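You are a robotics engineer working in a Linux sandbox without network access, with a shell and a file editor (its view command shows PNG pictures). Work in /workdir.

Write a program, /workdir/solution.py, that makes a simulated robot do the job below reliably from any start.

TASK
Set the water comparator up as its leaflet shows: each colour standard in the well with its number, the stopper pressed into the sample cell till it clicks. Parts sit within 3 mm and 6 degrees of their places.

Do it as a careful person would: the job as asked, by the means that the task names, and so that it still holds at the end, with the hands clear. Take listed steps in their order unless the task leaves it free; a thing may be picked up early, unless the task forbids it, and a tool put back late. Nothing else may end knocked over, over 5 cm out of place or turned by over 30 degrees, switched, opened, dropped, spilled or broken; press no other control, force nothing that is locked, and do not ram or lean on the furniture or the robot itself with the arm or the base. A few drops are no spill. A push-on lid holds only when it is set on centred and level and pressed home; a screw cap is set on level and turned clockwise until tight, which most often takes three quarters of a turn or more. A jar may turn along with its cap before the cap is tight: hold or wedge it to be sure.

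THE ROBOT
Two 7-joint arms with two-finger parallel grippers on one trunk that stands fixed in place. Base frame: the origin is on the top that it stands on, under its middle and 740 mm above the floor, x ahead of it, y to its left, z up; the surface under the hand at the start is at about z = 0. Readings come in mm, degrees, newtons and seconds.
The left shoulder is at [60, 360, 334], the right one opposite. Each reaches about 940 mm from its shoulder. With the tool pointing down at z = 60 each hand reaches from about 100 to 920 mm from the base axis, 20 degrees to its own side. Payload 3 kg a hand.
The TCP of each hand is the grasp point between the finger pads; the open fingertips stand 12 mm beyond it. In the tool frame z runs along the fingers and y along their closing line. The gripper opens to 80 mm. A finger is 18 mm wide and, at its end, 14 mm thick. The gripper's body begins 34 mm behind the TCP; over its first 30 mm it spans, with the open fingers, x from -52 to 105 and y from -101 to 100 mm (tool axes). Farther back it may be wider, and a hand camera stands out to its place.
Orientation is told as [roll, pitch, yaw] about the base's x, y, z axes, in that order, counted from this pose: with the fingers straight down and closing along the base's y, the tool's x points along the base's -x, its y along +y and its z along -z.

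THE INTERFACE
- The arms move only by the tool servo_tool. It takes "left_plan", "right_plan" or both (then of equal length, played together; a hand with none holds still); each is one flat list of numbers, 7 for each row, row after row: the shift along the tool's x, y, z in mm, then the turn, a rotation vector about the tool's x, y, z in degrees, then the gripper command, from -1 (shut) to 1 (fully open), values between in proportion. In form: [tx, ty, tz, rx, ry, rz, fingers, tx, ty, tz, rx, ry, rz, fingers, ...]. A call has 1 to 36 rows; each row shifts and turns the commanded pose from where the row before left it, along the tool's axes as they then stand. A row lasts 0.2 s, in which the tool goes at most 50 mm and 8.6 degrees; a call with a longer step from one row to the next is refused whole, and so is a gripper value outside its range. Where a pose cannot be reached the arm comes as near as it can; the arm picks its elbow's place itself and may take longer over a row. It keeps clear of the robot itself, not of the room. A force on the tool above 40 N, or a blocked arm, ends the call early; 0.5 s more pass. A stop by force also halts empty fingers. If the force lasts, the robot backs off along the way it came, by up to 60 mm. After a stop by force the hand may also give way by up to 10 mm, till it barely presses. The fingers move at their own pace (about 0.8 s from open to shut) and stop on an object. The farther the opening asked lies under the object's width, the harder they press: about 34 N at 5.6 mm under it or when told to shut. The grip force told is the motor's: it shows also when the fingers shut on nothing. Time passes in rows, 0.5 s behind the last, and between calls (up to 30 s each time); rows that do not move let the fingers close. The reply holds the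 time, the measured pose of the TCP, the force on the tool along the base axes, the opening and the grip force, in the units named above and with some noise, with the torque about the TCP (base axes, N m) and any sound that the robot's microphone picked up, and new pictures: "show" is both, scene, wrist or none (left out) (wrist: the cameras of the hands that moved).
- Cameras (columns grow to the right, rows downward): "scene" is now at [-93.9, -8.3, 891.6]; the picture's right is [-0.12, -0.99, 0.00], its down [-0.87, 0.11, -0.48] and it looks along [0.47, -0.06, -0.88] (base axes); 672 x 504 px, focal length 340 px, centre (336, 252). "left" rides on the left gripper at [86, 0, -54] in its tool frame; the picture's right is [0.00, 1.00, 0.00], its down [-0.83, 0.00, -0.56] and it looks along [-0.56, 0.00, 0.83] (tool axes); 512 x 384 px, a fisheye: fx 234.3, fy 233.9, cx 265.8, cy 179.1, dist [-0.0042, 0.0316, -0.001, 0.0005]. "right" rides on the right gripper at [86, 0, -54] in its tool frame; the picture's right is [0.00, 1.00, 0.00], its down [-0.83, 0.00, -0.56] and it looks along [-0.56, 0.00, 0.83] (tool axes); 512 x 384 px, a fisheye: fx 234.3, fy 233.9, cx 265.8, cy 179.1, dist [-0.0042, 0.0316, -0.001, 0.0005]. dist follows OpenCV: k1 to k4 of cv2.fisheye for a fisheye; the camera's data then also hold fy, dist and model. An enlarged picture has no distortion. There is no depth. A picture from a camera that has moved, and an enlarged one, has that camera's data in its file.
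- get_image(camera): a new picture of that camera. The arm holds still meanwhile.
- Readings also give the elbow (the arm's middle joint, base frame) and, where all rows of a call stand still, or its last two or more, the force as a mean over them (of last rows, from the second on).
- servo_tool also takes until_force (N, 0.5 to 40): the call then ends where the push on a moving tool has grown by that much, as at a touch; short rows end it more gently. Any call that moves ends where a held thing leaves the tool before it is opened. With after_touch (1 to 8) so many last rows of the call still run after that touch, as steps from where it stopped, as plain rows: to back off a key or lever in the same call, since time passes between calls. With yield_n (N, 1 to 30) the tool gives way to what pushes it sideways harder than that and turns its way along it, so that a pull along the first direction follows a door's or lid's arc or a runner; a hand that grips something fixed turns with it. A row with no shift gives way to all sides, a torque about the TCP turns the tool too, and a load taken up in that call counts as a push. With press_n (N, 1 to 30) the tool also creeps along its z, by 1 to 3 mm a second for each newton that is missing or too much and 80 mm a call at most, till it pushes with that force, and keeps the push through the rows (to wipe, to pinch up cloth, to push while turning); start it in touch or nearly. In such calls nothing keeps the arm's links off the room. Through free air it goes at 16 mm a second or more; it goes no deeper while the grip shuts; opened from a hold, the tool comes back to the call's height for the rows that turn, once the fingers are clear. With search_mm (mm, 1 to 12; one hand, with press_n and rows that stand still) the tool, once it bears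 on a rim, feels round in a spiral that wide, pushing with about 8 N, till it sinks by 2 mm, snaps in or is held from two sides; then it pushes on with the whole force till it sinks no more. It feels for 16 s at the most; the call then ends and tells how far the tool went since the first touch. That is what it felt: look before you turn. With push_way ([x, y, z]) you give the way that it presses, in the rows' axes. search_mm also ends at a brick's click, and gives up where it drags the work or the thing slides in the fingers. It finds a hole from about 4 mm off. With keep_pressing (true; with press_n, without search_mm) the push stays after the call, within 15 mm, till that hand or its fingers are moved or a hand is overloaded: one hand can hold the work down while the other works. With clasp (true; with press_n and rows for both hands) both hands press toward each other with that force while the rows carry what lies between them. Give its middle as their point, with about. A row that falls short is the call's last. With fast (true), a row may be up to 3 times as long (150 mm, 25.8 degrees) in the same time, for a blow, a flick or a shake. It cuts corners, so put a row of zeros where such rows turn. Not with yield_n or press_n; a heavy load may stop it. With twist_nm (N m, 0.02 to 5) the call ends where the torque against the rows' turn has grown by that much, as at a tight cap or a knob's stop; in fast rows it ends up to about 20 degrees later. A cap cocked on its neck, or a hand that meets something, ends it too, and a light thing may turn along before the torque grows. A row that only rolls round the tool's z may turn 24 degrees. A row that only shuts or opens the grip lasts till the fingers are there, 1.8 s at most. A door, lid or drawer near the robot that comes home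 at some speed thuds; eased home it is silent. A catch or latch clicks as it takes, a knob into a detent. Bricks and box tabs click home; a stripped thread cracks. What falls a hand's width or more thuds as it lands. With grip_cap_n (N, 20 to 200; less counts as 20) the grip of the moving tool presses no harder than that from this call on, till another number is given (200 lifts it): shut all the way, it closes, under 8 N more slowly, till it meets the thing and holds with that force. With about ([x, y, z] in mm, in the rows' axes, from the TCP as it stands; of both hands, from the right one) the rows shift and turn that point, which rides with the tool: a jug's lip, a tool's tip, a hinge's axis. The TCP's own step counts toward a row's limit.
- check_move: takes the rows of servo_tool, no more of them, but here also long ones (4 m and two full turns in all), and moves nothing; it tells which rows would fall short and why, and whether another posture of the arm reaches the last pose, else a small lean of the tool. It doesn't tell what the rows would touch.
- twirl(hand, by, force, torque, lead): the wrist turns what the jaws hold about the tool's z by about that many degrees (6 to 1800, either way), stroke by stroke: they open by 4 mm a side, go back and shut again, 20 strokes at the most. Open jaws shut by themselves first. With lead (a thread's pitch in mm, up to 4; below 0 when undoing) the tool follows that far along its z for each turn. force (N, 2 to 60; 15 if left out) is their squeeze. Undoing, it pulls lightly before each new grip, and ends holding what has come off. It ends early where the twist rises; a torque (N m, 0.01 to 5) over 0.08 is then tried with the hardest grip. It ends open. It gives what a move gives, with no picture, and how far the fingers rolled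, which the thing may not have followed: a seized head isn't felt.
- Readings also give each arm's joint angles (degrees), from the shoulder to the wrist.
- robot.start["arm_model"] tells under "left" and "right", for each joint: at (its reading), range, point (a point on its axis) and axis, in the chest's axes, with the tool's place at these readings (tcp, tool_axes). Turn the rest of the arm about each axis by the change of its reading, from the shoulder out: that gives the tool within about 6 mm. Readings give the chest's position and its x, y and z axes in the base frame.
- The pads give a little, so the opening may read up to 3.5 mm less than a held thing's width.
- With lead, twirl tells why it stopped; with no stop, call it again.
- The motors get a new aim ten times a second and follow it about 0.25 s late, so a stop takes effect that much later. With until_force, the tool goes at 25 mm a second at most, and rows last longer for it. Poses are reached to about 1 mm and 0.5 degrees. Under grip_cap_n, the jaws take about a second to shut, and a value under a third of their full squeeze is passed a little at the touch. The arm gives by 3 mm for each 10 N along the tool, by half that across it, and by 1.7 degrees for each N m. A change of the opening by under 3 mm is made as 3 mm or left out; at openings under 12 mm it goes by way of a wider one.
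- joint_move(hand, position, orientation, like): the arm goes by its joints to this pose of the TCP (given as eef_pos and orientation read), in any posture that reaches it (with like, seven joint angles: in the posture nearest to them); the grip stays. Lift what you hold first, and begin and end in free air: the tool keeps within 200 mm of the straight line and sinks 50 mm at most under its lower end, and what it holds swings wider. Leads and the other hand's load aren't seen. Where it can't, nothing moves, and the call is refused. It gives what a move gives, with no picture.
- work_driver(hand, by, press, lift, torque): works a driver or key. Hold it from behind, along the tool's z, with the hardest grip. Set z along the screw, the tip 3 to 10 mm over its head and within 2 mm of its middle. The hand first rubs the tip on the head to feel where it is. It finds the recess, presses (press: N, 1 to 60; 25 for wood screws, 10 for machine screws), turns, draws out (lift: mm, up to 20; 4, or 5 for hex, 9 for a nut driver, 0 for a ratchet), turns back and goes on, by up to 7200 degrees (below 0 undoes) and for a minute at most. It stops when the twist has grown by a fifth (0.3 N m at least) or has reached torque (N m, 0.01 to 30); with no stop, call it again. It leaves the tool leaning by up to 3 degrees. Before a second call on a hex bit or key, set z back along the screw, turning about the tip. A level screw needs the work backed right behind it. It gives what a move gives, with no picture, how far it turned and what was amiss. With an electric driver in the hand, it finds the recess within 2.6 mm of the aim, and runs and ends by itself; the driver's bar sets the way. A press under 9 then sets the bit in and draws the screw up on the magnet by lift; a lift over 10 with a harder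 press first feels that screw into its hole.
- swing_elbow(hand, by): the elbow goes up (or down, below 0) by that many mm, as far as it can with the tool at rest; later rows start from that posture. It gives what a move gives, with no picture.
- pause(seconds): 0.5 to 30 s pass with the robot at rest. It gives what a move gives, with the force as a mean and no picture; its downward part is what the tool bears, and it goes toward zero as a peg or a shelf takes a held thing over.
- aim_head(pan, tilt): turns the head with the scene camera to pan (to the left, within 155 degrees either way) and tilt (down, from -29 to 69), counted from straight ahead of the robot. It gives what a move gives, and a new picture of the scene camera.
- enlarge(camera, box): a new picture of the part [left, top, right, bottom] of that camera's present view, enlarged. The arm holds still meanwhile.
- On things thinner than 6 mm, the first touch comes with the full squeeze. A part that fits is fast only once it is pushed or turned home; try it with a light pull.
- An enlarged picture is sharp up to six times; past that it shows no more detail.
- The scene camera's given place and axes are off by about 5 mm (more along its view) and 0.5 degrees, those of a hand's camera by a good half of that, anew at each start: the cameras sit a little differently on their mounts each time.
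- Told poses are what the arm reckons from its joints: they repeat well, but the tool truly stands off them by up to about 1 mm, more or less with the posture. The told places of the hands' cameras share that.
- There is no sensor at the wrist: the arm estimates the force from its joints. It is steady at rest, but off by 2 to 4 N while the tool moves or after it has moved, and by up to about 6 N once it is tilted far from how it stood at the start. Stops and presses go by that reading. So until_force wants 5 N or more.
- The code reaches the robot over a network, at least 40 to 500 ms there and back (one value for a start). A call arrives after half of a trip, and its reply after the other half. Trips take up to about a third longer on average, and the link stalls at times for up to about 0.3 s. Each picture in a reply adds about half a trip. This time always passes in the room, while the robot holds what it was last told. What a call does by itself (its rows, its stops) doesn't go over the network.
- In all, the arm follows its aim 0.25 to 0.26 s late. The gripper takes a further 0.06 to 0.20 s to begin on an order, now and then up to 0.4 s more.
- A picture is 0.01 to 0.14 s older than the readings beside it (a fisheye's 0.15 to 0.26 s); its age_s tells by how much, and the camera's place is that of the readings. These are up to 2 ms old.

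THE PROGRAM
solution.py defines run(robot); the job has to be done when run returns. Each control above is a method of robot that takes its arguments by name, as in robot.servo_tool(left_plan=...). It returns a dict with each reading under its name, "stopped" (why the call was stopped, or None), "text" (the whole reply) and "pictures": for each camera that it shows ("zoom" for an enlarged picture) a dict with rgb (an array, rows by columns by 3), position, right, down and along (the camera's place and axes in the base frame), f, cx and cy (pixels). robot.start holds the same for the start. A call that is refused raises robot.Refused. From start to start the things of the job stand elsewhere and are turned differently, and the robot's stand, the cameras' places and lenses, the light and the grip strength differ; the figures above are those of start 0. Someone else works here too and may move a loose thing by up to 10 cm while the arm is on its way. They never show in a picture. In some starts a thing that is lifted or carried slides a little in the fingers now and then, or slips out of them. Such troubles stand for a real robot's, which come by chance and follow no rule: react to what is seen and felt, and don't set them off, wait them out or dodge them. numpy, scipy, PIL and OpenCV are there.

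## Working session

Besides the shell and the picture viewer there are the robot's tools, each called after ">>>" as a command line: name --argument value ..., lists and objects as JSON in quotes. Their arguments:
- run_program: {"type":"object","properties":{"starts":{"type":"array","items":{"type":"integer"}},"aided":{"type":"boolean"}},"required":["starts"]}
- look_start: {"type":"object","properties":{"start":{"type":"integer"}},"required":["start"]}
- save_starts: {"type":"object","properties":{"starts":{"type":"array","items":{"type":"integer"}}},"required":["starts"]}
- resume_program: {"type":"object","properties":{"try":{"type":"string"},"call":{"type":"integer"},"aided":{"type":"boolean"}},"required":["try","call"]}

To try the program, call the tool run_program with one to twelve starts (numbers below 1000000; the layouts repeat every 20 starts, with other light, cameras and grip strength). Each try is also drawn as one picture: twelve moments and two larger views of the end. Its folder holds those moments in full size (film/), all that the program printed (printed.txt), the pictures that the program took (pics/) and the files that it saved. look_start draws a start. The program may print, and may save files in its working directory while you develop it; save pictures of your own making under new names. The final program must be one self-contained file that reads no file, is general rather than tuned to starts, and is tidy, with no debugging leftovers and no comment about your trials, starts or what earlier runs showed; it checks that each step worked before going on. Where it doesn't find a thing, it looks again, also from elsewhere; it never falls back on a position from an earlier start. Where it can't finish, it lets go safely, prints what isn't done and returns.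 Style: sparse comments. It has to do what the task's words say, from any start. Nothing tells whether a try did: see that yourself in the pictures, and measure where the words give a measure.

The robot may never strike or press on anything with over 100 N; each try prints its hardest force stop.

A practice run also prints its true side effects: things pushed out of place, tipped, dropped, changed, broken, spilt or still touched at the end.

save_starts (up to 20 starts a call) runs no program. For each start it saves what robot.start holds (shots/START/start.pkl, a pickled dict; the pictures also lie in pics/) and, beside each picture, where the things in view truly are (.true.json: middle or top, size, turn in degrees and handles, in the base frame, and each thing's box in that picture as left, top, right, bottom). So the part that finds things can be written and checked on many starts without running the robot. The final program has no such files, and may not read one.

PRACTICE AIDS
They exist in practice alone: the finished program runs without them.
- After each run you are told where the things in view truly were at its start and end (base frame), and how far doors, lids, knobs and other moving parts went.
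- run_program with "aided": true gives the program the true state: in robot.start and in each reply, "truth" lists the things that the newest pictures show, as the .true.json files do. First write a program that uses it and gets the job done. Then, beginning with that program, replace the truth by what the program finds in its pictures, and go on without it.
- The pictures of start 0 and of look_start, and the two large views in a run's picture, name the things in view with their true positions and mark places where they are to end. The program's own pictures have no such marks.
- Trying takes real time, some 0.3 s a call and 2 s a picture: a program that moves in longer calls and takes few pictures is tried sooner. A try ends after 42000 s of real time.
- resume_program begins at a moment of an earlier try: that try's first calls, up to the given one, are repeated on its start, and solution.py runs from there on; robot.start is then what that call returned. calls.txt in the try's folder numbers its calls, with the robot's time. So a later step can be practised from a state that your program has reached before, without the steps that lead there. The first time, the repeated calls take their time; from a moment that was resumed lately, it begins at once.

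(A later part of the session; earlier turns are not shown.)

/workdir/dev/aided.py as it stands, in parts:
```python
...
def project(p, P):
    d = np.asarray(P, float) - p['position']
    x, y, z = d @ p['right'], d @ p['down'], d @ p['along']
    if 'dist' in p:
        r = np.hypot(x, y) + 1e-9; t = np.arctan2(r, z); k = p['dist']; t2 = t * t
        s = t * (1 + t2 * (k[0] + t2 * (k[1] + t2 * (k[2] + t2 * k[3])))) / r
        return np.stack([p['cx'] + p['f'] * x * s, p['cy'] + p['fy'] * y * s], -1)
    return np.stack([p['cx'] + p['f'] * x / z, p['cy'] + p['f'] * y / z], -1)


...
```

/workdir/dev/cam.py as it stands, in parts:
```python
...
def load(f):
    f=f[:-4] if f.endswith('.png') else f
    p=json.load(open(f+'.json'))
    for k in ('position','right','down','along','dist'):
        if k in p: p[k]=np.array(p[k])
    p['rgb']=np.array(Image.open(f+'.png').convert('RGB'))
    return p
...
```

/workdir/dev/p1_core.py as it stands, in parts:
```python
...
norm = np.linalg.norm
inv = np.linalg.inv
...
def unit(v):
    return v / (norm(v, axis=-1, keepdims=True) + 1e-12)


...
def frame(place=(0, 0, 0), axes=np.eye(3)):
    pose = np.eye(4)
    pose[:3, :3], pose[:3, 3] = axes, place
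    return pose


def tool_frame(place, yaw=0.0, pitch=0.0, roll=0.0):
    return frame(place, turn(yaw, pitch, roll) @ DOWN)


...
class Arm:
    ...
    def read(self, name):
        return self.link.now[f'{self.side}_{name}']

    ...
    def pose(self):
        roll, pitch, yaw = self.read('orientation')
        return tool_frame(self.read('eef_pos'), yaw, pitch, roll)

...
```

>>> run_program --starts '[2,4,5,6,10,16]' --aided true

```text
start 2: the program ran to its end; ended at 292 s after 134 calls; force stops 1, the hardest at 40 N; side effects: none; picture: runs/010_start2/film.png
truly, at the start (base frame, mm): orange colour standard middle [367.0, 247.0, 49.0], turned -90.0 degrees; yellow colour standard middle [292.0, 295.0, 49.0], turned -90.0 degrees; green colour standard middle [367.0, 199.0, 49.0], turned -90.0 degrees; teal colour standard middle [292.0, 199.0, 49.0], turned -90.0 degrees; blue colour standard middle [367.0, 295.0, 49.0], turned -90.0 degrees; purple colour standard middle [292.0, 247.0, 49.0], turned -90.0 degrees; sample cell middle [238.0, -127.0, 43.0], turned 50.0 degrees; opal screen middle [442.0, -200.0, 47.0], turned -90.0 degrees; cell stopper middle [395.0, -254.0, 22.0], turned 110.0 degrees; comparator leaflet middle [606.0, 10.0, 133.0], turned -92.0 degrees; blue work t-shirt middle [355.0, 567.0, 44.0], its own corners (two of the hem, then the upper outer ends) [[450.0, 577.0, 5.0], [345.0, 548.0, 2.0], [435.0, 697.0, 12.0], [425.0, 508.0, 1.0]], the middle of its top edge [244.0, 600.0, 5.0], 12% lying open; comparator block middle [314.0, 0.0, 32.0], turned -90.0 degrees; blue parts board middle [347.0, 0.0, 18.0], turned -90.0 degrees
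truly, at the end (base frame, mm): orange colour standard middle [304.0, 116.0, 61.0], turned -90.0 degrees; yellow colour standard middle [304.0, 79.0, 61.0], turned -90.0 degrees; green colour standard middle [304.0, 42.0, 61.0], turned -90.0 degrees; teal colour standard middle [304.0, -42.0, 61.0], turned -97.0 degrees; blue colour standard middle [304.0, -79.0, 61.0], turned -90.0 degrees; purple colour standard middle [304.0, -116.0, 61.0], turned -90.0 degrees; sample cell middle [304.0, 0.0, 55.0], turned 50.0 degrees; opal screen middle [345.0, -1.0, 59.0], turned -90.0 degrees; cell stopper middle [304.0, 0.0, 88.0], turned -99.0 degrees; blue work t-shirt middle [355.0, 567.0, 44.0], its own corners (two of the hem, then the upper outer ends) [[450.0, 577.0, 5.0], [345.0, 548.0, 2.0], [435.0, 697.0, 12.0], [425.0, 508.0, 1.0]], the middle of its top edge [244.0, 600.0, 5.0], 12% lying open; folded blue t-shirt middle [191.0, 881.0, 29.0], turned -89.0 degrees; folded blue t-shirt middle [208.0, 886.0, 9.0], turned -91.0 degrees

start 4: the program ran to its end; ended at 73 s after 38 calls; force stops 0; side effects: none; picture: runs/010_start4/film.png
truly, at the start (base frame, mm): orange colour standard middle [367.0, 197.0, 49.0], turned -90.0 degrees; yellow colour standard middle [292.0, 245.0, 49.0], turned -90.0 degrees; green colour standard middle [367.0, 149.0, 49.0], turned -90.0 degrees; teal colour standard middle [292.0, 149.0, 49.0], turned -90.0 degrees; blue colour standard middle [367.0, 245.0, 49.0], turned -90.0 degrees; purple colour standard middle [292.0, 197.0, 49.0], turned -90.0 degrees; sample cell middle [285.0, -274.0, 43.0], turned 89.0 degrees; opal screen middle [442.0, -250.0, 47.0], turned -90.0 degrees; cell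 stopper middle [397.0, -353.0, 22.0], turned 46.0 degrees; comparator leaflet middle [619.0, -32.0, 133.0], turned -92.0 degrees; comparator block middle [314.0, -50.0, 32.0], turned -90.0 degrees; blue parts board middle [347.0, -50.0, 18.0], turned -90.0 degrees
truly, at the end (base frame, mm): orange colour standard middle [367.0, 197.0, 49.0], turned -90.0 degrees; yellow colour standard middle [292.0, 245.0, 49.0], turned -90.0 degrees; green colour standard middle [367.0, 149.0, 49.0], turned -90.0 degrees; teal colour standard middle [292.0, 149.0, 49.0], turned -90.0 degrees; blue colour standard middle [367.0, 245.0, 49.0], turned -90.0 degrees; purple colour standard middle [292.0, 197.0, 49.0], turned -90.0 degrees; sample cell middle [304.0, -50.0, 55.0], turned 90.0 degrees; opal screen middle [442.0, -250.0, 47.0], turned -90.0 degrees; cell stopper middle [304.0, -50.0, 88.0], turned 179.0 degrees; comparator block middle [314.0, -50.0, 32.0], turned -90.0 degrees; blue parts board middle [347.0, -50.0, 18.0], turned -90.0 degrees; comparator leaflet middle [619.0, -32.0, 133.0], turned -92.0 degrees

start 5: the program ran to its end; ended at 252 s after 129 calls; force stops 2, the hardest at 42 N; side effects: none; picture: runs/010_start5/film.png
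truly, at the start (base frame, mm): orange colour standard middle [367.0, 297.0, 49.0], turned -90.0 degrees; yellow colour standard middle [292.0, 345.0, 49.0], turned -90.0 degrees; green colour standard middle [367.0, 249.0, 49.0], turned -90.0 degrees; teal colour standard middle [292.0, 249.0, 49.0], turned -90.0 degrees; blue colour standard middle [367.0, 345.0, 49.0], turned -90.0 degrees; purple colour standard middle [292.0, 297.0, 49.0], turned -90.0 degrees; sample cell middle [270.0, -145.0, 43.0], turned -80.0 degrees; opal screen middle [442.0, -150.0, 47.0], turned -90.0 degrees; cell stopper middle [345.0, -214.0, 22.0], turned -172.0 degrees; comparator leaflet middle [600.0, -16.0, 133.0], turned -90.0 degrees; comparator block middle [314.0, 50.0, 32.0], turned -90.0 degrees; blue parts board middle [347.0, 50.0, 18.0], turned -90.0 degrees; blue work t-shirt middle [355.0, 617.0, 44.0], its own corners (two of the hem, then the upper outer ends) [[450.0, 627.0, 5.0], [345.0, 598.0, 2.0], [435.0, 747.0, 12.0], [425.0, 558.0, 1.0]], the middle of its top edge [244.0, 650.0, 5.0], 12% lying open
truly, at the end (base frame, mm): orange colour standard middle [304.0, 166.0, 61.0], turned -90.0 degrees; yellow colour standard middle [304.0, 129.0, 61.0], turned -90.0 degrees; green colour standard middle [304.0, 92.0, 61.0], turned -90.0 degrees; teal colour standard middle [304.0, 8.0, 61.0], turned -89.0 degrees; blue colour standard middle [304.0, -29.0, 61.0], turned -90.0 degrees; purple colour standard middle [304.0, -66.0, 61.0], turned -90.0 degrees; sample cell middle [304.0, 50.0, 55.0], turned -85.0 degrees; opal screen middle [345.0, 51.0, 59.0], turned -90.0 degrees; cell stopper middle [304.0, 50.0, 88.0], turned -171.0 degrees; blue work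 t-shirt middle [355.0, 617.0, 44.0], its own corners (two of the hem, then the upper outer ends) [[450.0, 627.0, 5.0], [345.0, 598.0, 2.0], [435.0, 747.0, 12.0], [425.0, 558.0, 1.0]], the middle of its top edge [244.0, 650.0, 5.0], 12% lying open; folded blue t-shirt middle [191.0, 931.0, 29.0], turned -89.0 degrees; folded blue t-shirt middle [208.0, 936.0, 9.0], turned -91.0 degrees

start 6: the program ran to its end; ended at 275 s after 138 calls; force stops 0; side effects: none; picture: runs/010_start6/film.png
truly, at the start (base frame, mm): orange colour standard middle [317.0, 147.0, 49.0], turned -90.0 degrees; yellow colour standard middle [242.0, 195.0, 49.0], turned -90.0 degrees; green colour standard middle [317.0, 99.0, 49.0], turned -90.0 degrees; teal colour standard middle [242.0, 99.0, 49.0], turned -90.0 degrees; blue colour standard middle [317.0, 195.0, 49.0], turned -90.0 degrees; purple colour standard middle [242.0, 147.0, 49.0], turned -90.0 degrees; sample cell middle [265.0, -323.0, 43.0], turned -164.0 degrees; opal screen middle [392.0, -300.0, 47.0], turned -90.0 degrees; cell stopper middle [280.0, -438.0, 22.0], turned -54.0 degrees; comparator leaflet middle [568.0, -81.0, 133.0], turned -86.0 degrees
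truly, at the end (base frame, mm): orange colour standard middle [254.0, 16.0, 61.0], turned -89.0 degrees; yellow colour standard middle [254.0, -21.0, 61.0], turned -90.0 degrees; green colour standard middle [254.0, -58.0, 61.0], turned -100.0 degrees; teal colour standard middle [255.0, -142.0, 61.0], turned -90.0 degrees; blue colour standard middle [254.0, -179.0, 61.0], turned -90.0 degrees; purple colour standard middle [254.0, -216.0, 61.0], turned -91.0 degrees; sample cell middle [254.0, -100.0, 55.0], turned -31.0 degrees; opal screen middle [295.0, -101.0, 59.0], turned -90.0 degrees; cell stopper middle [254.0, -100.0, 88.0], turned 20.0 degrees; blue work t-shirt middle [305.0, 468.0, 44.0], its own corners (two of the hem, then the upper outer ends) [[399.0, 477.0, 5.0], [294.0, 448.0, 2.0], [385.0, 597.0, 12.0], [374.0, 408.0, 1.0]], the middle of its top edge [194.0, 500.0, 5.0], 12% lying open; folded blue t-shirt middle [140.0, 781.0, 29.0], turned -89.0 degrees; folded blue t-shirt middle [157.0, 786.0, 9.0], turned -91.0 degrees

start 10: the program ran to its end; ended at 155 s after 62 calls; force stops 0; side effects: none; picture: runs/010_start10/film.png
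truly, at the start (base frame, mm): orange colour standard middle [367.0, 347.0, 49.0], turned -90.0 degrees; yellow colour standard middle [292.0, 395.0, 49.0], turned -90.0 degrees; green colour standard middle [367.0, 299.0, 49.0], turned -90.0 degrees; teal colour standard middle [292.0, 299.0, 49.0], turned -90.0 degrees; blue colour standard middle [367.0, 395.0, 49.0], turned -90.0 degrees; purple colour standard middle [292.0, 347.0, 49.0], turned -90.0 degrees; sample cell middle [236.0, -130.0, 43.0], turned 103.0 degrees; opal screen middle [442.0, -100.0, 47.0], turned -90.0 degrees; cell stopper middle [393.0, -209.0, 22.0], turned -7.0 degrees; comparator leaflet middle [612.0, 71.0, 133.0], turned -85.0 degrees; comparator block middle [314.0, 100.0, 32.0], turned -90.0 degrees; blue parts board middle [347.0, 100.0, 18.0], turned -90.0 degrees; blue work t-shirt middle [355.0, 668.0, 44.0], its own corners (two of the hem, then the upper outer ends) [[449.0, 677.0, 5.0], [344.0, 648.0, 2.0], [435.0, 797.0, 12.0], [424.0, 608.0, 1.0]], the middle of its top edge [244.0, 700.0, 5.0], 12% lying open
truly, at the end (base frame, mm): orange colour standard middle [304.0, 216.0, 61.0], turned -90.0 degrees; yellow colour standard middle [292.0, 395.0, 49.0], turned -90.0 degrees; green colour standard middle [367.0, 299.0, 49.0], turned -90.0 degrees; teal colour standard middle [292.0, 299.0, 49.0], turned -90.0 degrees; blue colour standard middle [367.0, 395.0, 49.0], turned -90.0 degrees; purple colour standard middle [292.0, 347.0, 49.0], turned -90.0 degrees; sample cell middle [304.0, 100.0, 55.0], turned 95.0 degrees; opal screen middle [442.0, -100.0, 47.0], turned -90.0 degrees; cell stopper middle [304.0, 100.0, 88.0], turned 154.0 degrees; blue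 parts board middle [347.0, 100.0, 18.0], turned -90.0 degrees; comparator block middle [314.0, 100.0, 32.0], turned -90.0 degrees; blue work t-shirt middle [355.0, 668.0, 44.0], its own corners (two of the hem, then the upper outer ends) [[449.0, 677.0, 5.0], [344.0, 648.0, 2.0], [435.0, 797.0, 12.0], [424.0, 608.0, 1.0]], the middle of its top edge [244.0, 700.0, 5.0], 12% lying open; comparator leaflet middle [612.0, 71.0, 133.0], turned -85.0 degrees; folded blue t-shirt middle [190.0, 981.0, 29.0], turned -89.0 degrees

start 16: the program ran to its end; ended at 69 s after 34 calls; force stops 0; side effects: test stopper is still touched; picture: runs/010_start16/film.png
truly, at the start (base frame, mm): orange colour standard middle [317.0, 297.0, 49.0], turned -90.0 degrees; yellow colour standard middle [242.0, 345.0, 49.0], turned -90.0 degrees; green colour standard middle [317.0, 249.0, 49.0], turned -90.0 degrees; teal colour standard middle [242.0, 249.0, 49.0], turned -90.0 degrees; blue colour standard middle [317.0, 345.0, 49.0], turned -90.0 degrees; purple colour standard middle [242.0, 297.0, 49.0], turned -90.0 degrees; sample cell middle [207.0, -237.0, 43.0], turned 144.0 degrees; opal screen middle [392.0, -150.0, 47.0], turned -90.0 degrees; cell stopper middle [344.0, -253.0, 22.0], turned -1.0 degrees; comparator leaflet middle [559.0, 57.0, 133.0], turned -89.0 degrees; comparator block middle [264.0, 50.0, 32.0], turned -90.0 degrees; blue work t-shirt middle [305.0, 617.0, 44.0], its own corners (two of the hem, then the upper outer ends) [[400.0, 627.0, 5.0], [295.0, 598.0, 2.0], [385.0, 747.0, 12.0], [375.0, 558.0, 1.0]], the middle of its top edge [194.0, 650.0, 5.0], 12% lying open; blue parts board middle [297.0, 50.0, 18.0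], turned -90.0 degrees
truly, at the end (base frame, mm): orange colour standard middle [317.0, 297.0, 49.0], turned -90.0 degrees; yellow colour standard middle [242.0, 345.0, 49.0], turned -90.0 degrees; green colour standard middle [317.0, 249.0, 49.0], turned -90.0 degrees; teal colour standard middle [242.0, 249.0, 49.0], turned -90.0 degrees; blue colour standard middle [317.0, 345.0, 49.0], turned -90.0 degrees; purple colour standard middle [242.0, 297.0, 49.0], turned -90.0 degrees; sample cell middle [255.0, 49.0, 55.0], turned -91.0 degrees; opal screen middle [392.0, -150.0, 47.0], turned -90.0 degrees; cell stopper middle [255.0, 49.0, 87.0], turned 164.0 degrees; comparator block middle [264.0, 50.0, 32.0], turned -90.0 degrees; blue parts board middle [297.0, 50.0, 18.0], turned -90.0 degrees; comparator leaflet middle [559.0, 57.0, 133.0], turned -89.0 degrees
```

```bash
cd /workdir; for d in runs/010_*; do echo "== $d"; grep -v 'hover\|   ->\|short by\|changed by as\|^[a-z]* standard\|^sample\|^stopper\|^opal\|in hand off.*tilt [01]$\|insert.*w [0-9.]*  $' $d/log.txt | cut -c1-200 | head -14; grep -c snap $d/log.txt; done
```

```text
== runs/010_start10
  carry 30.3 [253.7, -70.3, 121.3] F [0.1, -0.3, -0.4] w 0.0  ['stopped in row 5 (left hand): the held thing left the tool; the comman']
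   LOST {'name': 'sample cell', 'centre': [239.0, -110.0, 43.0], 'size': [24.0, 24.0, 62.0], 'yaw': 98.0, 'tilt': 0, 'foot_top_z': [12.0, 74.0]}
TROUBLE the right arm fell short t: 154.8
left_eef_pos: [327.1, 680.8, 327.8]
left_orientation: [-0.2, 0.1, 30.1]
left_contact_force: [0.7, -0.3, 0.3]
left_ft_torque: [0.22, 0.16, 0.11]
left_grip_width: 79.7
left_grip_force: 0.1
left_joint angles: [-38.3, -22.7, -11.2, 142.5, -4.8, 60.0, -16.2]
left_elbow: [13.0, 343.1, 657.0]
right_eef_pos: [295.1, 359.2, 126.6]
right_orientation: [-0.1, 0.0, 24.0]
right_contact_force: [-0.6, 0.9, 0.6]
1
== runs/010_start16
TROUBLE the left arm fell short t: 68.6
left_eef_pos: [256.0, 48.3, 96.6]
left_orientation: [0.2, 11.9, -15.0]
left_contact_force: [-3.9, 2.7, 25.8]
left_ft_torque: [0.02, -0.01, -0.17]
left_grip_width: 23.8
left_grip_force: 30.7
left_joint angles: [36.4, 3.7, 19.7, 155.7, 12.7, 30.6, 29.6]
left_elbow: [121.9, 280.3, 644.0]
right_eef_pos: [329.2, -680.4, 330.4]
right_orientation: [-0.1, 0.1, -29.9]
right_contact_force: [-0.5, 0.3, 1.7]
right_ft_torque: [0.2, 0.29, -0.15]
right_grip_width: 79.9
1
== runs/010_start2
  insert 160.2 [304.0, 42.0, 92.3] F [-1.1, 0.5, 1.2] w 15.3  ['stops so far: 1, the hardest at 40 N', 'stopped in row 11 (right hand): the force on the tool passed its limit']
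  off 163.5 [303.5, 42.4, 137.1] F [-0.6, 1.2, -0.4] w 23.4  ['stops so far: 1, the hardest at 40 N']
  down 170.2 [291.2, 198.9, 79.9] F [0.0, -0.1, -0.6] w 34.5  ['stops so far: 1, the hardest at 40 N']
  lift 173.5 [290.7, 198.5, 114.6] F [-0.8, 0.4, 0.6] w 15.6  ['stops so far: 1, the hardest at 40 N']
  carry 178.9 [303.9, -42.3, 140.2] F [-1.0, -0.6, 0.7] w 15.6  ['stops so far: 1, the hardest at 40 N']
  near 181.1 [303.7, -41.9, 125.7] F [-1.2, -0.6, -1.1] w 15.6  ['stops so far: 1, the hardest at 40 N']
  off 189.3 [303.9, -42.1, 163.7] F [-1.5, -0.9, -0.5] w 22.5  ['stops so far: 1, the hardest at 40 N']
  down 196.9 [366.9, 295.0, 80.3] F [-1.9, -0.7, -0.9] w 34.5  ['stops so far: 1, the hardest at 40 N']
  lift 200.5 [367.3, 295.0, 115.0] F [-0.5, 0.2, -1.5] w 15.3  ['stops so far: 1, the hardest at 40 N']
  carry 207.3 [305.7, -80.1, 139.1] F [-0.2, -0.8, -1.8] w 15.3  ['stops so far: 1, the hardest at 40 N']
  near 209.4 [303.5, -78.4, 126.7] F [-1.2, -1.2, -0.1] w 15.3  ['stops so far: 1, the hardest at 40 N']
  insert 215.3 [304.4, -78.5, 92.4] F [-3.3, -3.7, 11.9] w 15.3  ['stops so far: 1, the hardest at 40 N']
  off 219.9 [304.0, -78.9, 133.0] F [-1.2, -0.5, -0.5] w 23.4  ['stops so far: 1, the hardest at 40 N']
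  down 227.4 [292.4, 247.2, 80.4] F [-2.0, 1.0, 1.3] w 34.2  ['stops so far: 1, the hardest at 40 N']
1
== runs/010_start4
  insert 67.7 [305.9, -51.6, 96.1] F [0.1, 4.3, 25.5] w 23.8  ['heard: snap']
TROUBLE the left arm fell short t: 72.5
left_eef_pos: [303.7, -49.8, 131.0]
left_orientation: [-0.1, -0.3, -14.8]
left_contact_force: [0.0, -0.9, -2.1]
left_mean force: [0.01, -0.79, -1.95]
left_ft_torque: [0.32, -0.12, -0.02]
left_grip_width: 30.8
left_grip_force: 0.0
left_joint angles: [22.2, 11.0, 35.6, 142.0, -13.3, 29.5, 54.1]
left_elbow: [159.0, 267.9, 631.1]
right_eef_pos: [329.8, -680.5, 329.7]
right_orientation: [-0.1, -0.2, -29.9]
right_contact_force: [0.0, -0.5, 0.0]
1
== runs/010_start5
  insert 56.6 [305.3, 49.6, 98.2] F [-0.4, -0.8, -1.1] w 23.7  ['heard: snap', 'stops so far: 1, the hardest at 42 N', 'stopped in row 24 (left hand): the force on the tool passed its limit ']
  off 60.0 [305.3, 50.0, 142.4] F [-0.8, -2.1, -1.1] w 30.7  ['stops so far: 1, the hardest at 42 N']
  down 76.2 [366.5, 297.7, 80.2] F [-1.2, 0.6, 1.7] w 34.4  ['stops so far: 1, the hardest at 42 N']
  lift 79.4 [366.9, 297.3, 115.3] F [1.3, -0.4, 0.9] w 15.5  ['stops so far: 1, the hardest at 42 N']
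  carry 83.9 [304.7, 165.4, 139.9] F [-0.2, -1.0, 2.1] w 15.5  ['stops so far: 1, the hardest at 42 N']
  near 85.8 [303.6, 166.6, 125.6] F [-0.3, -0.5, 2.2] w 15.5  ['stops so far: 1, the hardest at 42 N']
  insert 91.1 [303.8, 166.4, 92.3] F [-1.8, -4.1, 9.3] w 15.5  ['stops so far: 1, the hardest at 42 N']
  off 94.7 [303.6, 166.4, 133.6] F [-1.8, 0.4, 1.4] w 22.6  ['stops so far: 1, the hardest at 42 N']
  down 101.6 [291.7, 344.8, 80.0] F [1.6, 2.0, 1.9] w 33.7  ['stops so far: 1, the hardest at 42 N']
  lift 104.8 [292.0, 344.4, 115.0] F [0.3, 0.1, -0.2] w 16.3  ['stops so far: 1, the hardest at 42 N']
  carry 109.9 [302.6, 129.8, 140.7] F [-0.7, 0.7, 1.7] w 16.3  ['stops so far: 1, the hardest at 42 N']
  near 111.9 [304.1, 129.2, 125.9] F [-1.4, -1.2, 3.0] w 16.3  ['stops so far: 1, the hardest at 42 N']
  off 117.4 [304.4, 128.7, 162.6] F [-1.5, -1.7, 2.0] w 23.3  ['stops so far: 1, the hardest at 42 N']
  down 123.5 [366.7, 249.7, 79.5] F [0.9, -0.4, 0.7] w 34.0  ['stops so far: 1, the hardest at 42 N']
1
== runs/010_start6
  lift 83.2 [317.2, 146.7, 114.7] F [-2.1, 2.1, 0.1] w 0.0  ['stopped in row 6 (right hand): the held thing left the tool; the comma']
   LOST {'name': 'orange colour standard', 'centre': [317.0, 147.0, 49.0], 'size': [16.0, 16.0, 74.0], 'yaw': -89.0, 'tilt': 0, 'foot_top_z': [12.0, 86.0]}
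1
```

```bash
cd /workdir
grep -h '!!' runs/0{09,10}_*/log.txt; grep -h 'out of reach' runs/0{09,10}_*/log.txt | cut -c1-250;  grep -h 'in hand off' runs/0{09,10}_*/log.txt | awk '{print}' | grep -v 'tilt [01]$'; grep -h -A1 '^stopper' runs/010_start6/log.txt; grep 'right_joint\|right_elbow' runs/010_start10/log.txt; python3 - <<'EOF'
import pickle,cv2,numpy as np
R=pickle.load(open('runs/010_start6/records.pkl','rb'))
ims=[]
for r in R:
    if r['tag'] in('survey','fingers') and len(ims)<10 and r['cam']!='right':
        im=cv2.imdecode(r['pic']['png'],1); ims.append(cv2.resize(im,(448,336),interpolation=cv2.INTER_AREA)[...,::-1]); print(r['cam'],r.get('box'),r['pic']['f'])
cv2.imwrite('pics/a.png',np.vstack([np.hstack(ims[i*3:i*3+3]) for i in range(3)]))
EOF
```

```text
   !! moved stopper hover [ 393. -209.   13.] [ 403. -147.   12.] t 78.5
   !! moved stopper hover [ 344. -253.   12.] [ 353. -168.   12.] t 43.0
right hand out of reach, approached as far as the arm can: row 7 (row 7: the arm would meet the other arm; short by 25.0 mm and 4.0 degrees)
stopper left [-120.  -25.    0.]
  hover 41.7 [280.7, -437.8, 78.5] F [1.1, 1.3, -0.8] w 42.2 [ 45  77  50  58 -37  45 -40] 
right_joint angles: [36.6, 72.6, 64.7, 66.4, -63.1, 75.4, 71.5]
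right_elbow: [265.9, -114.2, 394.9]
scene None 306.6
zoom [360, 187, 521, 314] 1216.7
zoom [259, 207, 413, 343] 1136.2
zoom [147, 230, 299, 375] 1065.7
left None 234.3
zoom [103, 227, 201, 330] 732.9
zoom [326, 228, 423, 330] 750.8
zoom [105, 227, 202, 329] 746.1
zoom [326, 228, 423, 330] 750.8
```

View /workdir/pics/a.png

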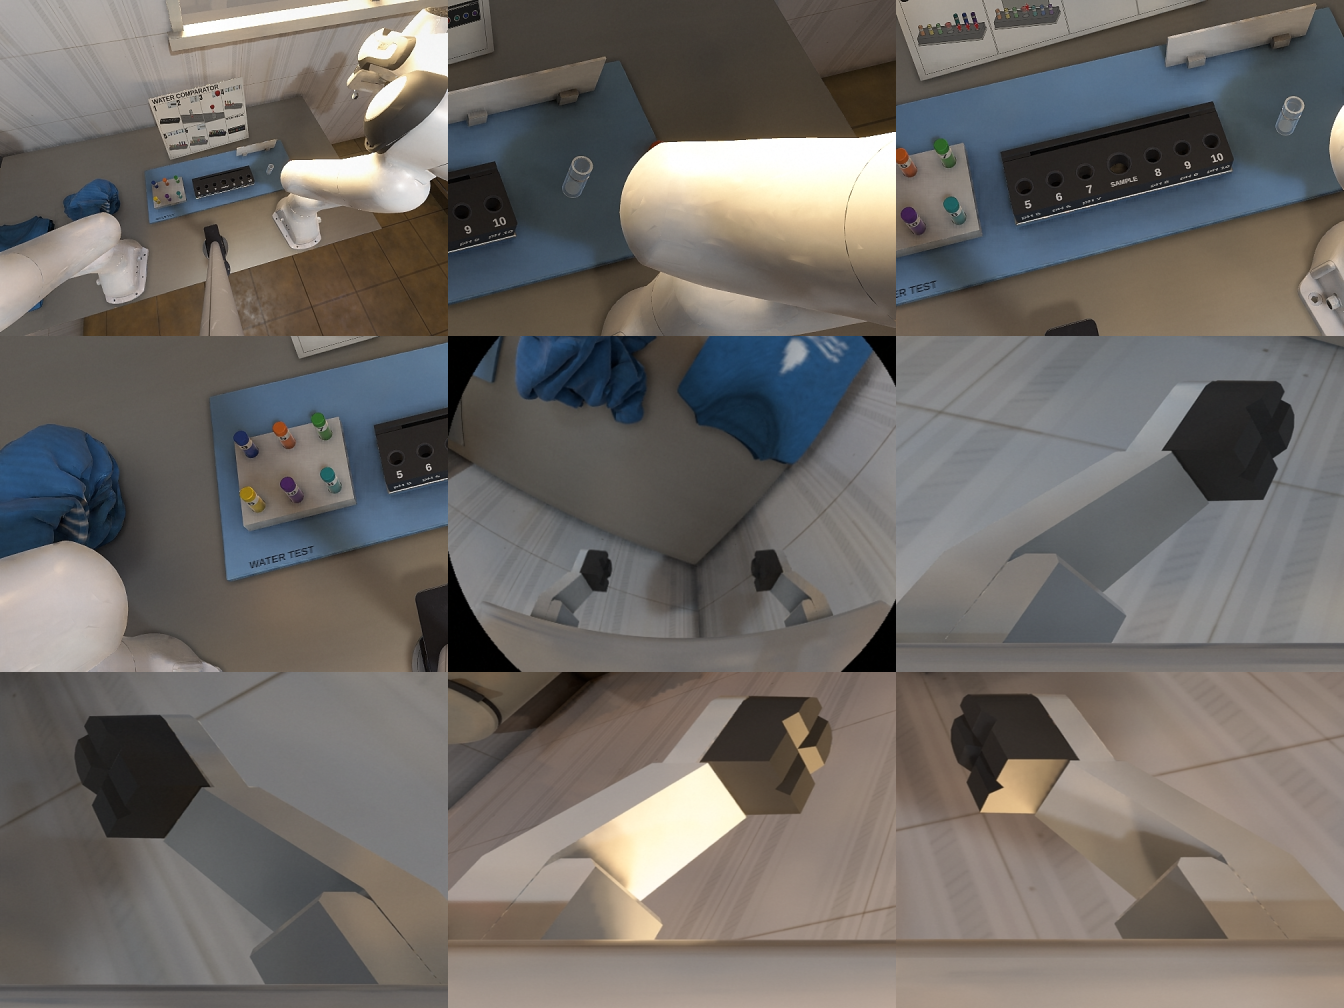

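```bash
cd /workdir
cat > dev/p2a_view.py <<'EOF'


# ---------------------------------------------------------------- pictures

class View:
    """A picture with its camera. fix corrects the told camera pose, in the camera's own frame."""

    def __init__(self, picture, fix=np.eye(4)):
        self.rgb = picture['rgb']
        axes = np.column_stack([picture[k] for k in ('right', 'down', 'along')])
        self.told = frame(picture['position'], Rotation.from_matrix(axes).as_matrix())
        self.pose = self.told @ fix
        self.focal = np.array([picture['f'], picture.get('fy', picture['f'])])
        self.centre = np.array([picture['cx'], picture['cy']]) - 0.5
        self.dist = picture.get('dist')
        self.size = np.array(self.rgb.shape[1::-1])
        self.layers = {}

    @property
    def eye(self):
        return self.pose[:3, 3]

    def bend(self, angle):
        return angle * np.polyval([*self.dist[::-1], 1], angle * angle)

    def pixels(self, points):
        p = (points - self.eye) @ self.pose[:3, :3]
        if self.dist is None:
            flat = p[..., :2] / np.maximum(p[..., 2:], 1e-3)
        else:
            off = norm(p[..., :2], axis=-1, keepdims=True) + 1e-9
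            flat = p[..., :2] / off * self.bend(np.minimum(np.arctan2(off, p[..., 2:]), 1.5))
        return flat * self.focal + self.centre

    def rays(self, pixels):
        flat = (np.asarray(pixels, float) - self.centre) / self.focal
        if self.dist is not None:
            off, angles = norm(flat, axis=-1, keepdims=True) + 1e-9, np.linspace(0, 1.5, 300)
            flat = flat / off * np.tan(np.interp(off, self.bend(angles), angles))
        return unit(np.concatenate([flat, np.ones_like(flat[..., :1])], -1)) @ self.pose[:3, :3].T

    def on_level(self, pixels, height):
        rays = self.rays(pixels)
        return self.eye + rays * (height - self.eye[2]) / np.minimum(rays[..., 2:], -0.05)

    def shows(self, points, border=3):
        uv = self.pixels(points)
        return ((uv > border) & (uv < self.size - 1 - border)).all(-1)

    def scale(self, place):
        """Pixels to the millimetre at a place."""
        return self.focal[0] / norm(place - self.eye)

    def layer(self, key, make):
        if key not in self.layers:
            self.layers[key] = make()
        return self.layers[key]

    def sample(self, image, uv):
        flat = np.clip(uv, -9, 4000).astype(np.float32).reshape(-1, uv.shape[-2], 2)
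        parts = [cv2.remap(image, flat[i:i + 30000], None, cv2.INTER_LINEAR) for i in range(0, len(flat), 30000)]
        return np.concatenate(parts).reshape(uv.shape[:-1] + image.shape[2:])

    def slopes(self, blur):
        def make():
            soft = cv2.GaussianBlur(self.rgb.astype(np.float32), (0, 0), blur)
            gain = 2.5 * np.hypot(blur, 1.0) / 32
            du, dv = (cv2.Scharr(soft, -1, *order) * gain for order in ((1, 0), (0, 1)))
            return np.dstack([(du * du).mean(2), (du * dv).mean(2), (dv * dv).mean(2)])
        return self.layer(('slopes', blur), make)

    def edges(self, points, tangents, blur, contrast=15.0):
        """How well the picture shows an edge along the tangent at each point, from -1 to 1."""
        uv = self.pixels(points)
        u, v = np.moveaxis(unit(self.pixels(points + 0.3 * tangents) - uv), -1, 0)
        uu, mixed, vv = np.moveaxis(self.sample(self.slopes(blur), uv), -1, 0)
        along = np.maximum(u * u * uu + 2 * u * v * mixed + v * v * vv, 0)
        step = np.sqrt(np.maximum(uu + vv - along, 0)) - np.sqrt(along)
        return step / (np.abs(step) + contrast)

    def hsv(self):
        return self.layer('hsv', lambda: cv2.cvtColor(
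            cv2.GaussianBlur(self.rgb.astype(np.float32), (0, 0), 0.8), cv2.COLOR_RGB2HSV))


def climb(score, spread, blurs, rounds=7, count=160):
    """Finds the offsets that score best, by sampling ever closer round the best ones so far."""
    random = np.random.default_rng(0)
    spread = np.asarray(spread, float)
    mean, shape = np.zeros(len(spread)), np.eye(len(spread))
    for blur in blurs:
        for _ in range(rounds):
            tries = mean + random.standard_normal((count, len(spread))) @ np.linalg.cholesky(shape).T
            tries[0] = mean
            best = tries[np.argsort(-score(tries * spread, blur))[:count // 6]]
            steps = best - mean
            shape = 0.25 * shape + 0.75 * steps.T @ steps / len(best) + 1e-9 * np.eye(len(spread))
            mean = best.mean(0)
        shape *= 2.5
    return mean * spread, float(score(mean[None] * spread, blurs[-1])[0])


def nudged(pose, offsets, pivot=(0, 0, 0)):
    """The pose shifted and turned about pivot, in its own axes, by each row of six offsets."""
    steps = np.tile(np.eye(4), (len(offsets), 1, 1))
    steps[:, :3, :3] = Rotation.from_rotvec(offsets[:, 3:], degrees=True).as_matrix()
    steps[:, :3, 3] = offsets[:, :3] + pivot - steps[:, :3, :3] @ np.asarray(pivot, float)
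    return pose @ steps


def strokes(lines, step):
    """Points and tangents along straight lines."""
    points, tangents = [], []
    for a, b in np.asarray(lines, float):
        count = max(2, int(norm(b - a) / step))
        points.append(a + np.outer((np.arange(count) + 0.5) / count, b - a))
        tangents.append(np.tile(unit(b - a), (count, 1)))
    return np.vstack(points), np.vstack(tangents)


def placed(poses, points, tangents):
    """Points and tangents, given in a thing's frame, for each of its poses."""
    axes = poses[:, :3, :3].transpose(0, 2, 1)
    return points @ axes + poses[:, None, :3, 3], tangents @ axes
EOF
cat > dev/data.py <<'EOF'
import pickle, glob, json, time, sys
for _f in ('p1_core','p2a_view','p2b_see','p3_plan','truth'):
    try: exec(open(f'/workdir/dev/{_f}.py').read())
    except FileNotFoundError: pass
def records(run):
    R = pickle.load(open(f'/workdir/runs/{run}/records.pkl', 'rb'))
    for r in R: r['pic']['rgb'] = cv2.imdecode(r['pic'].pop('png'), 1); r['side'] = r.get('of', r['cam'])
    return R
def tool_of(r, side=None):
    side = side or r['side']; a = r['now'][side + '_orientation']
    return tool_frame(r['now'][side + '_eef_pos'], a[2], a[1], a[0])
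RUNS = sorted(d.split('/')[-2] for d in glob.glob('/workdir/runs/*/records.pkl') if d.split('/')[-2][:3] in ('009', '010'))
def draw(view, pts, im=None, col=(0, 255, 0), k=1):
    if im is None: im = cv2.resize(view.rgb, None, fx=k, fy=k, interpolation=cv2.INTER_CUBIC)
    for u, v in (view.pixels(np.asarray(pts, float).reshape(-1, 3)) + 0.5) * k - 0.5:
        if abs(u) < 9000 and abs(v) < 9000: cv2.circle(im, (int(round(u * 8)), int(round(v * 8))), 8, col, -1, cv2.LINE_AA, 3)
    return im
def sheet(ims, cols=3, w=448, out='/workdir/pics/a.png'):
    ims = [cv2.resize(i, (w, w * 3 // 4), interpolation=cv2.INTER_AREA) for i in ims]
    ims += [np.zeros_like(ims[0])] * (-len(ims) % cols)
    cv2.imwrite(out, np.vstack([np.hstack(ims[i:i + cols]) for i in range(0, len(ims), cols)])[..., ::-1])
EOF
cat > dev/t1.py <<'EOF'
exec(open('/workdir/dev/data.py').read())
R=records('010_start6'); F=[r for r in R if r['tag']=='fingers' and r['cam']=='zoom']
ims=[]
for r in F[2:4]:
    v=View(r['pic']); T=tool_of(r); print((inv(T)@v.told).round(4)[:3])
    im=v.rgb.copy(); im=np.clip(255*(im/255.)**.6,0,255).astype(np.uint8)
    ims.append(im)
a=ims[0][10:250,350:610]; b=ims[1][10:250,60:320]
cv2.imwrite('/workdir/pics/a.png',cv2.resize(np.hstack([a,b]),None,fx=2.5,fy=2.5,interpolation=cv2.INTER_CUBIC)[...,::-1])
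EOF
python3 dev/t1.py
```

```text
[[ 7.00000e-04 -8.26200e-01 -5.63400e-01  8.67288e+01]
 [ 1.00000e+00  2.00000e-03 -1.60000e-03  6.84100e-01]
 [ 2.40000e-03 -5.63400e-01  8.26200e-01 -5.39020e+01]]
[[ 8.00000e-04 -8.26200e-01 -5.63400e-01  8.66423e+01]
 [ 1.00000e+00  2.00000e-03 -1.50000e-03  7.34300e-01]
 [ 2.40000e-03 -5.63400e-01  8.26200e-01 -5.39016e+01]]
```

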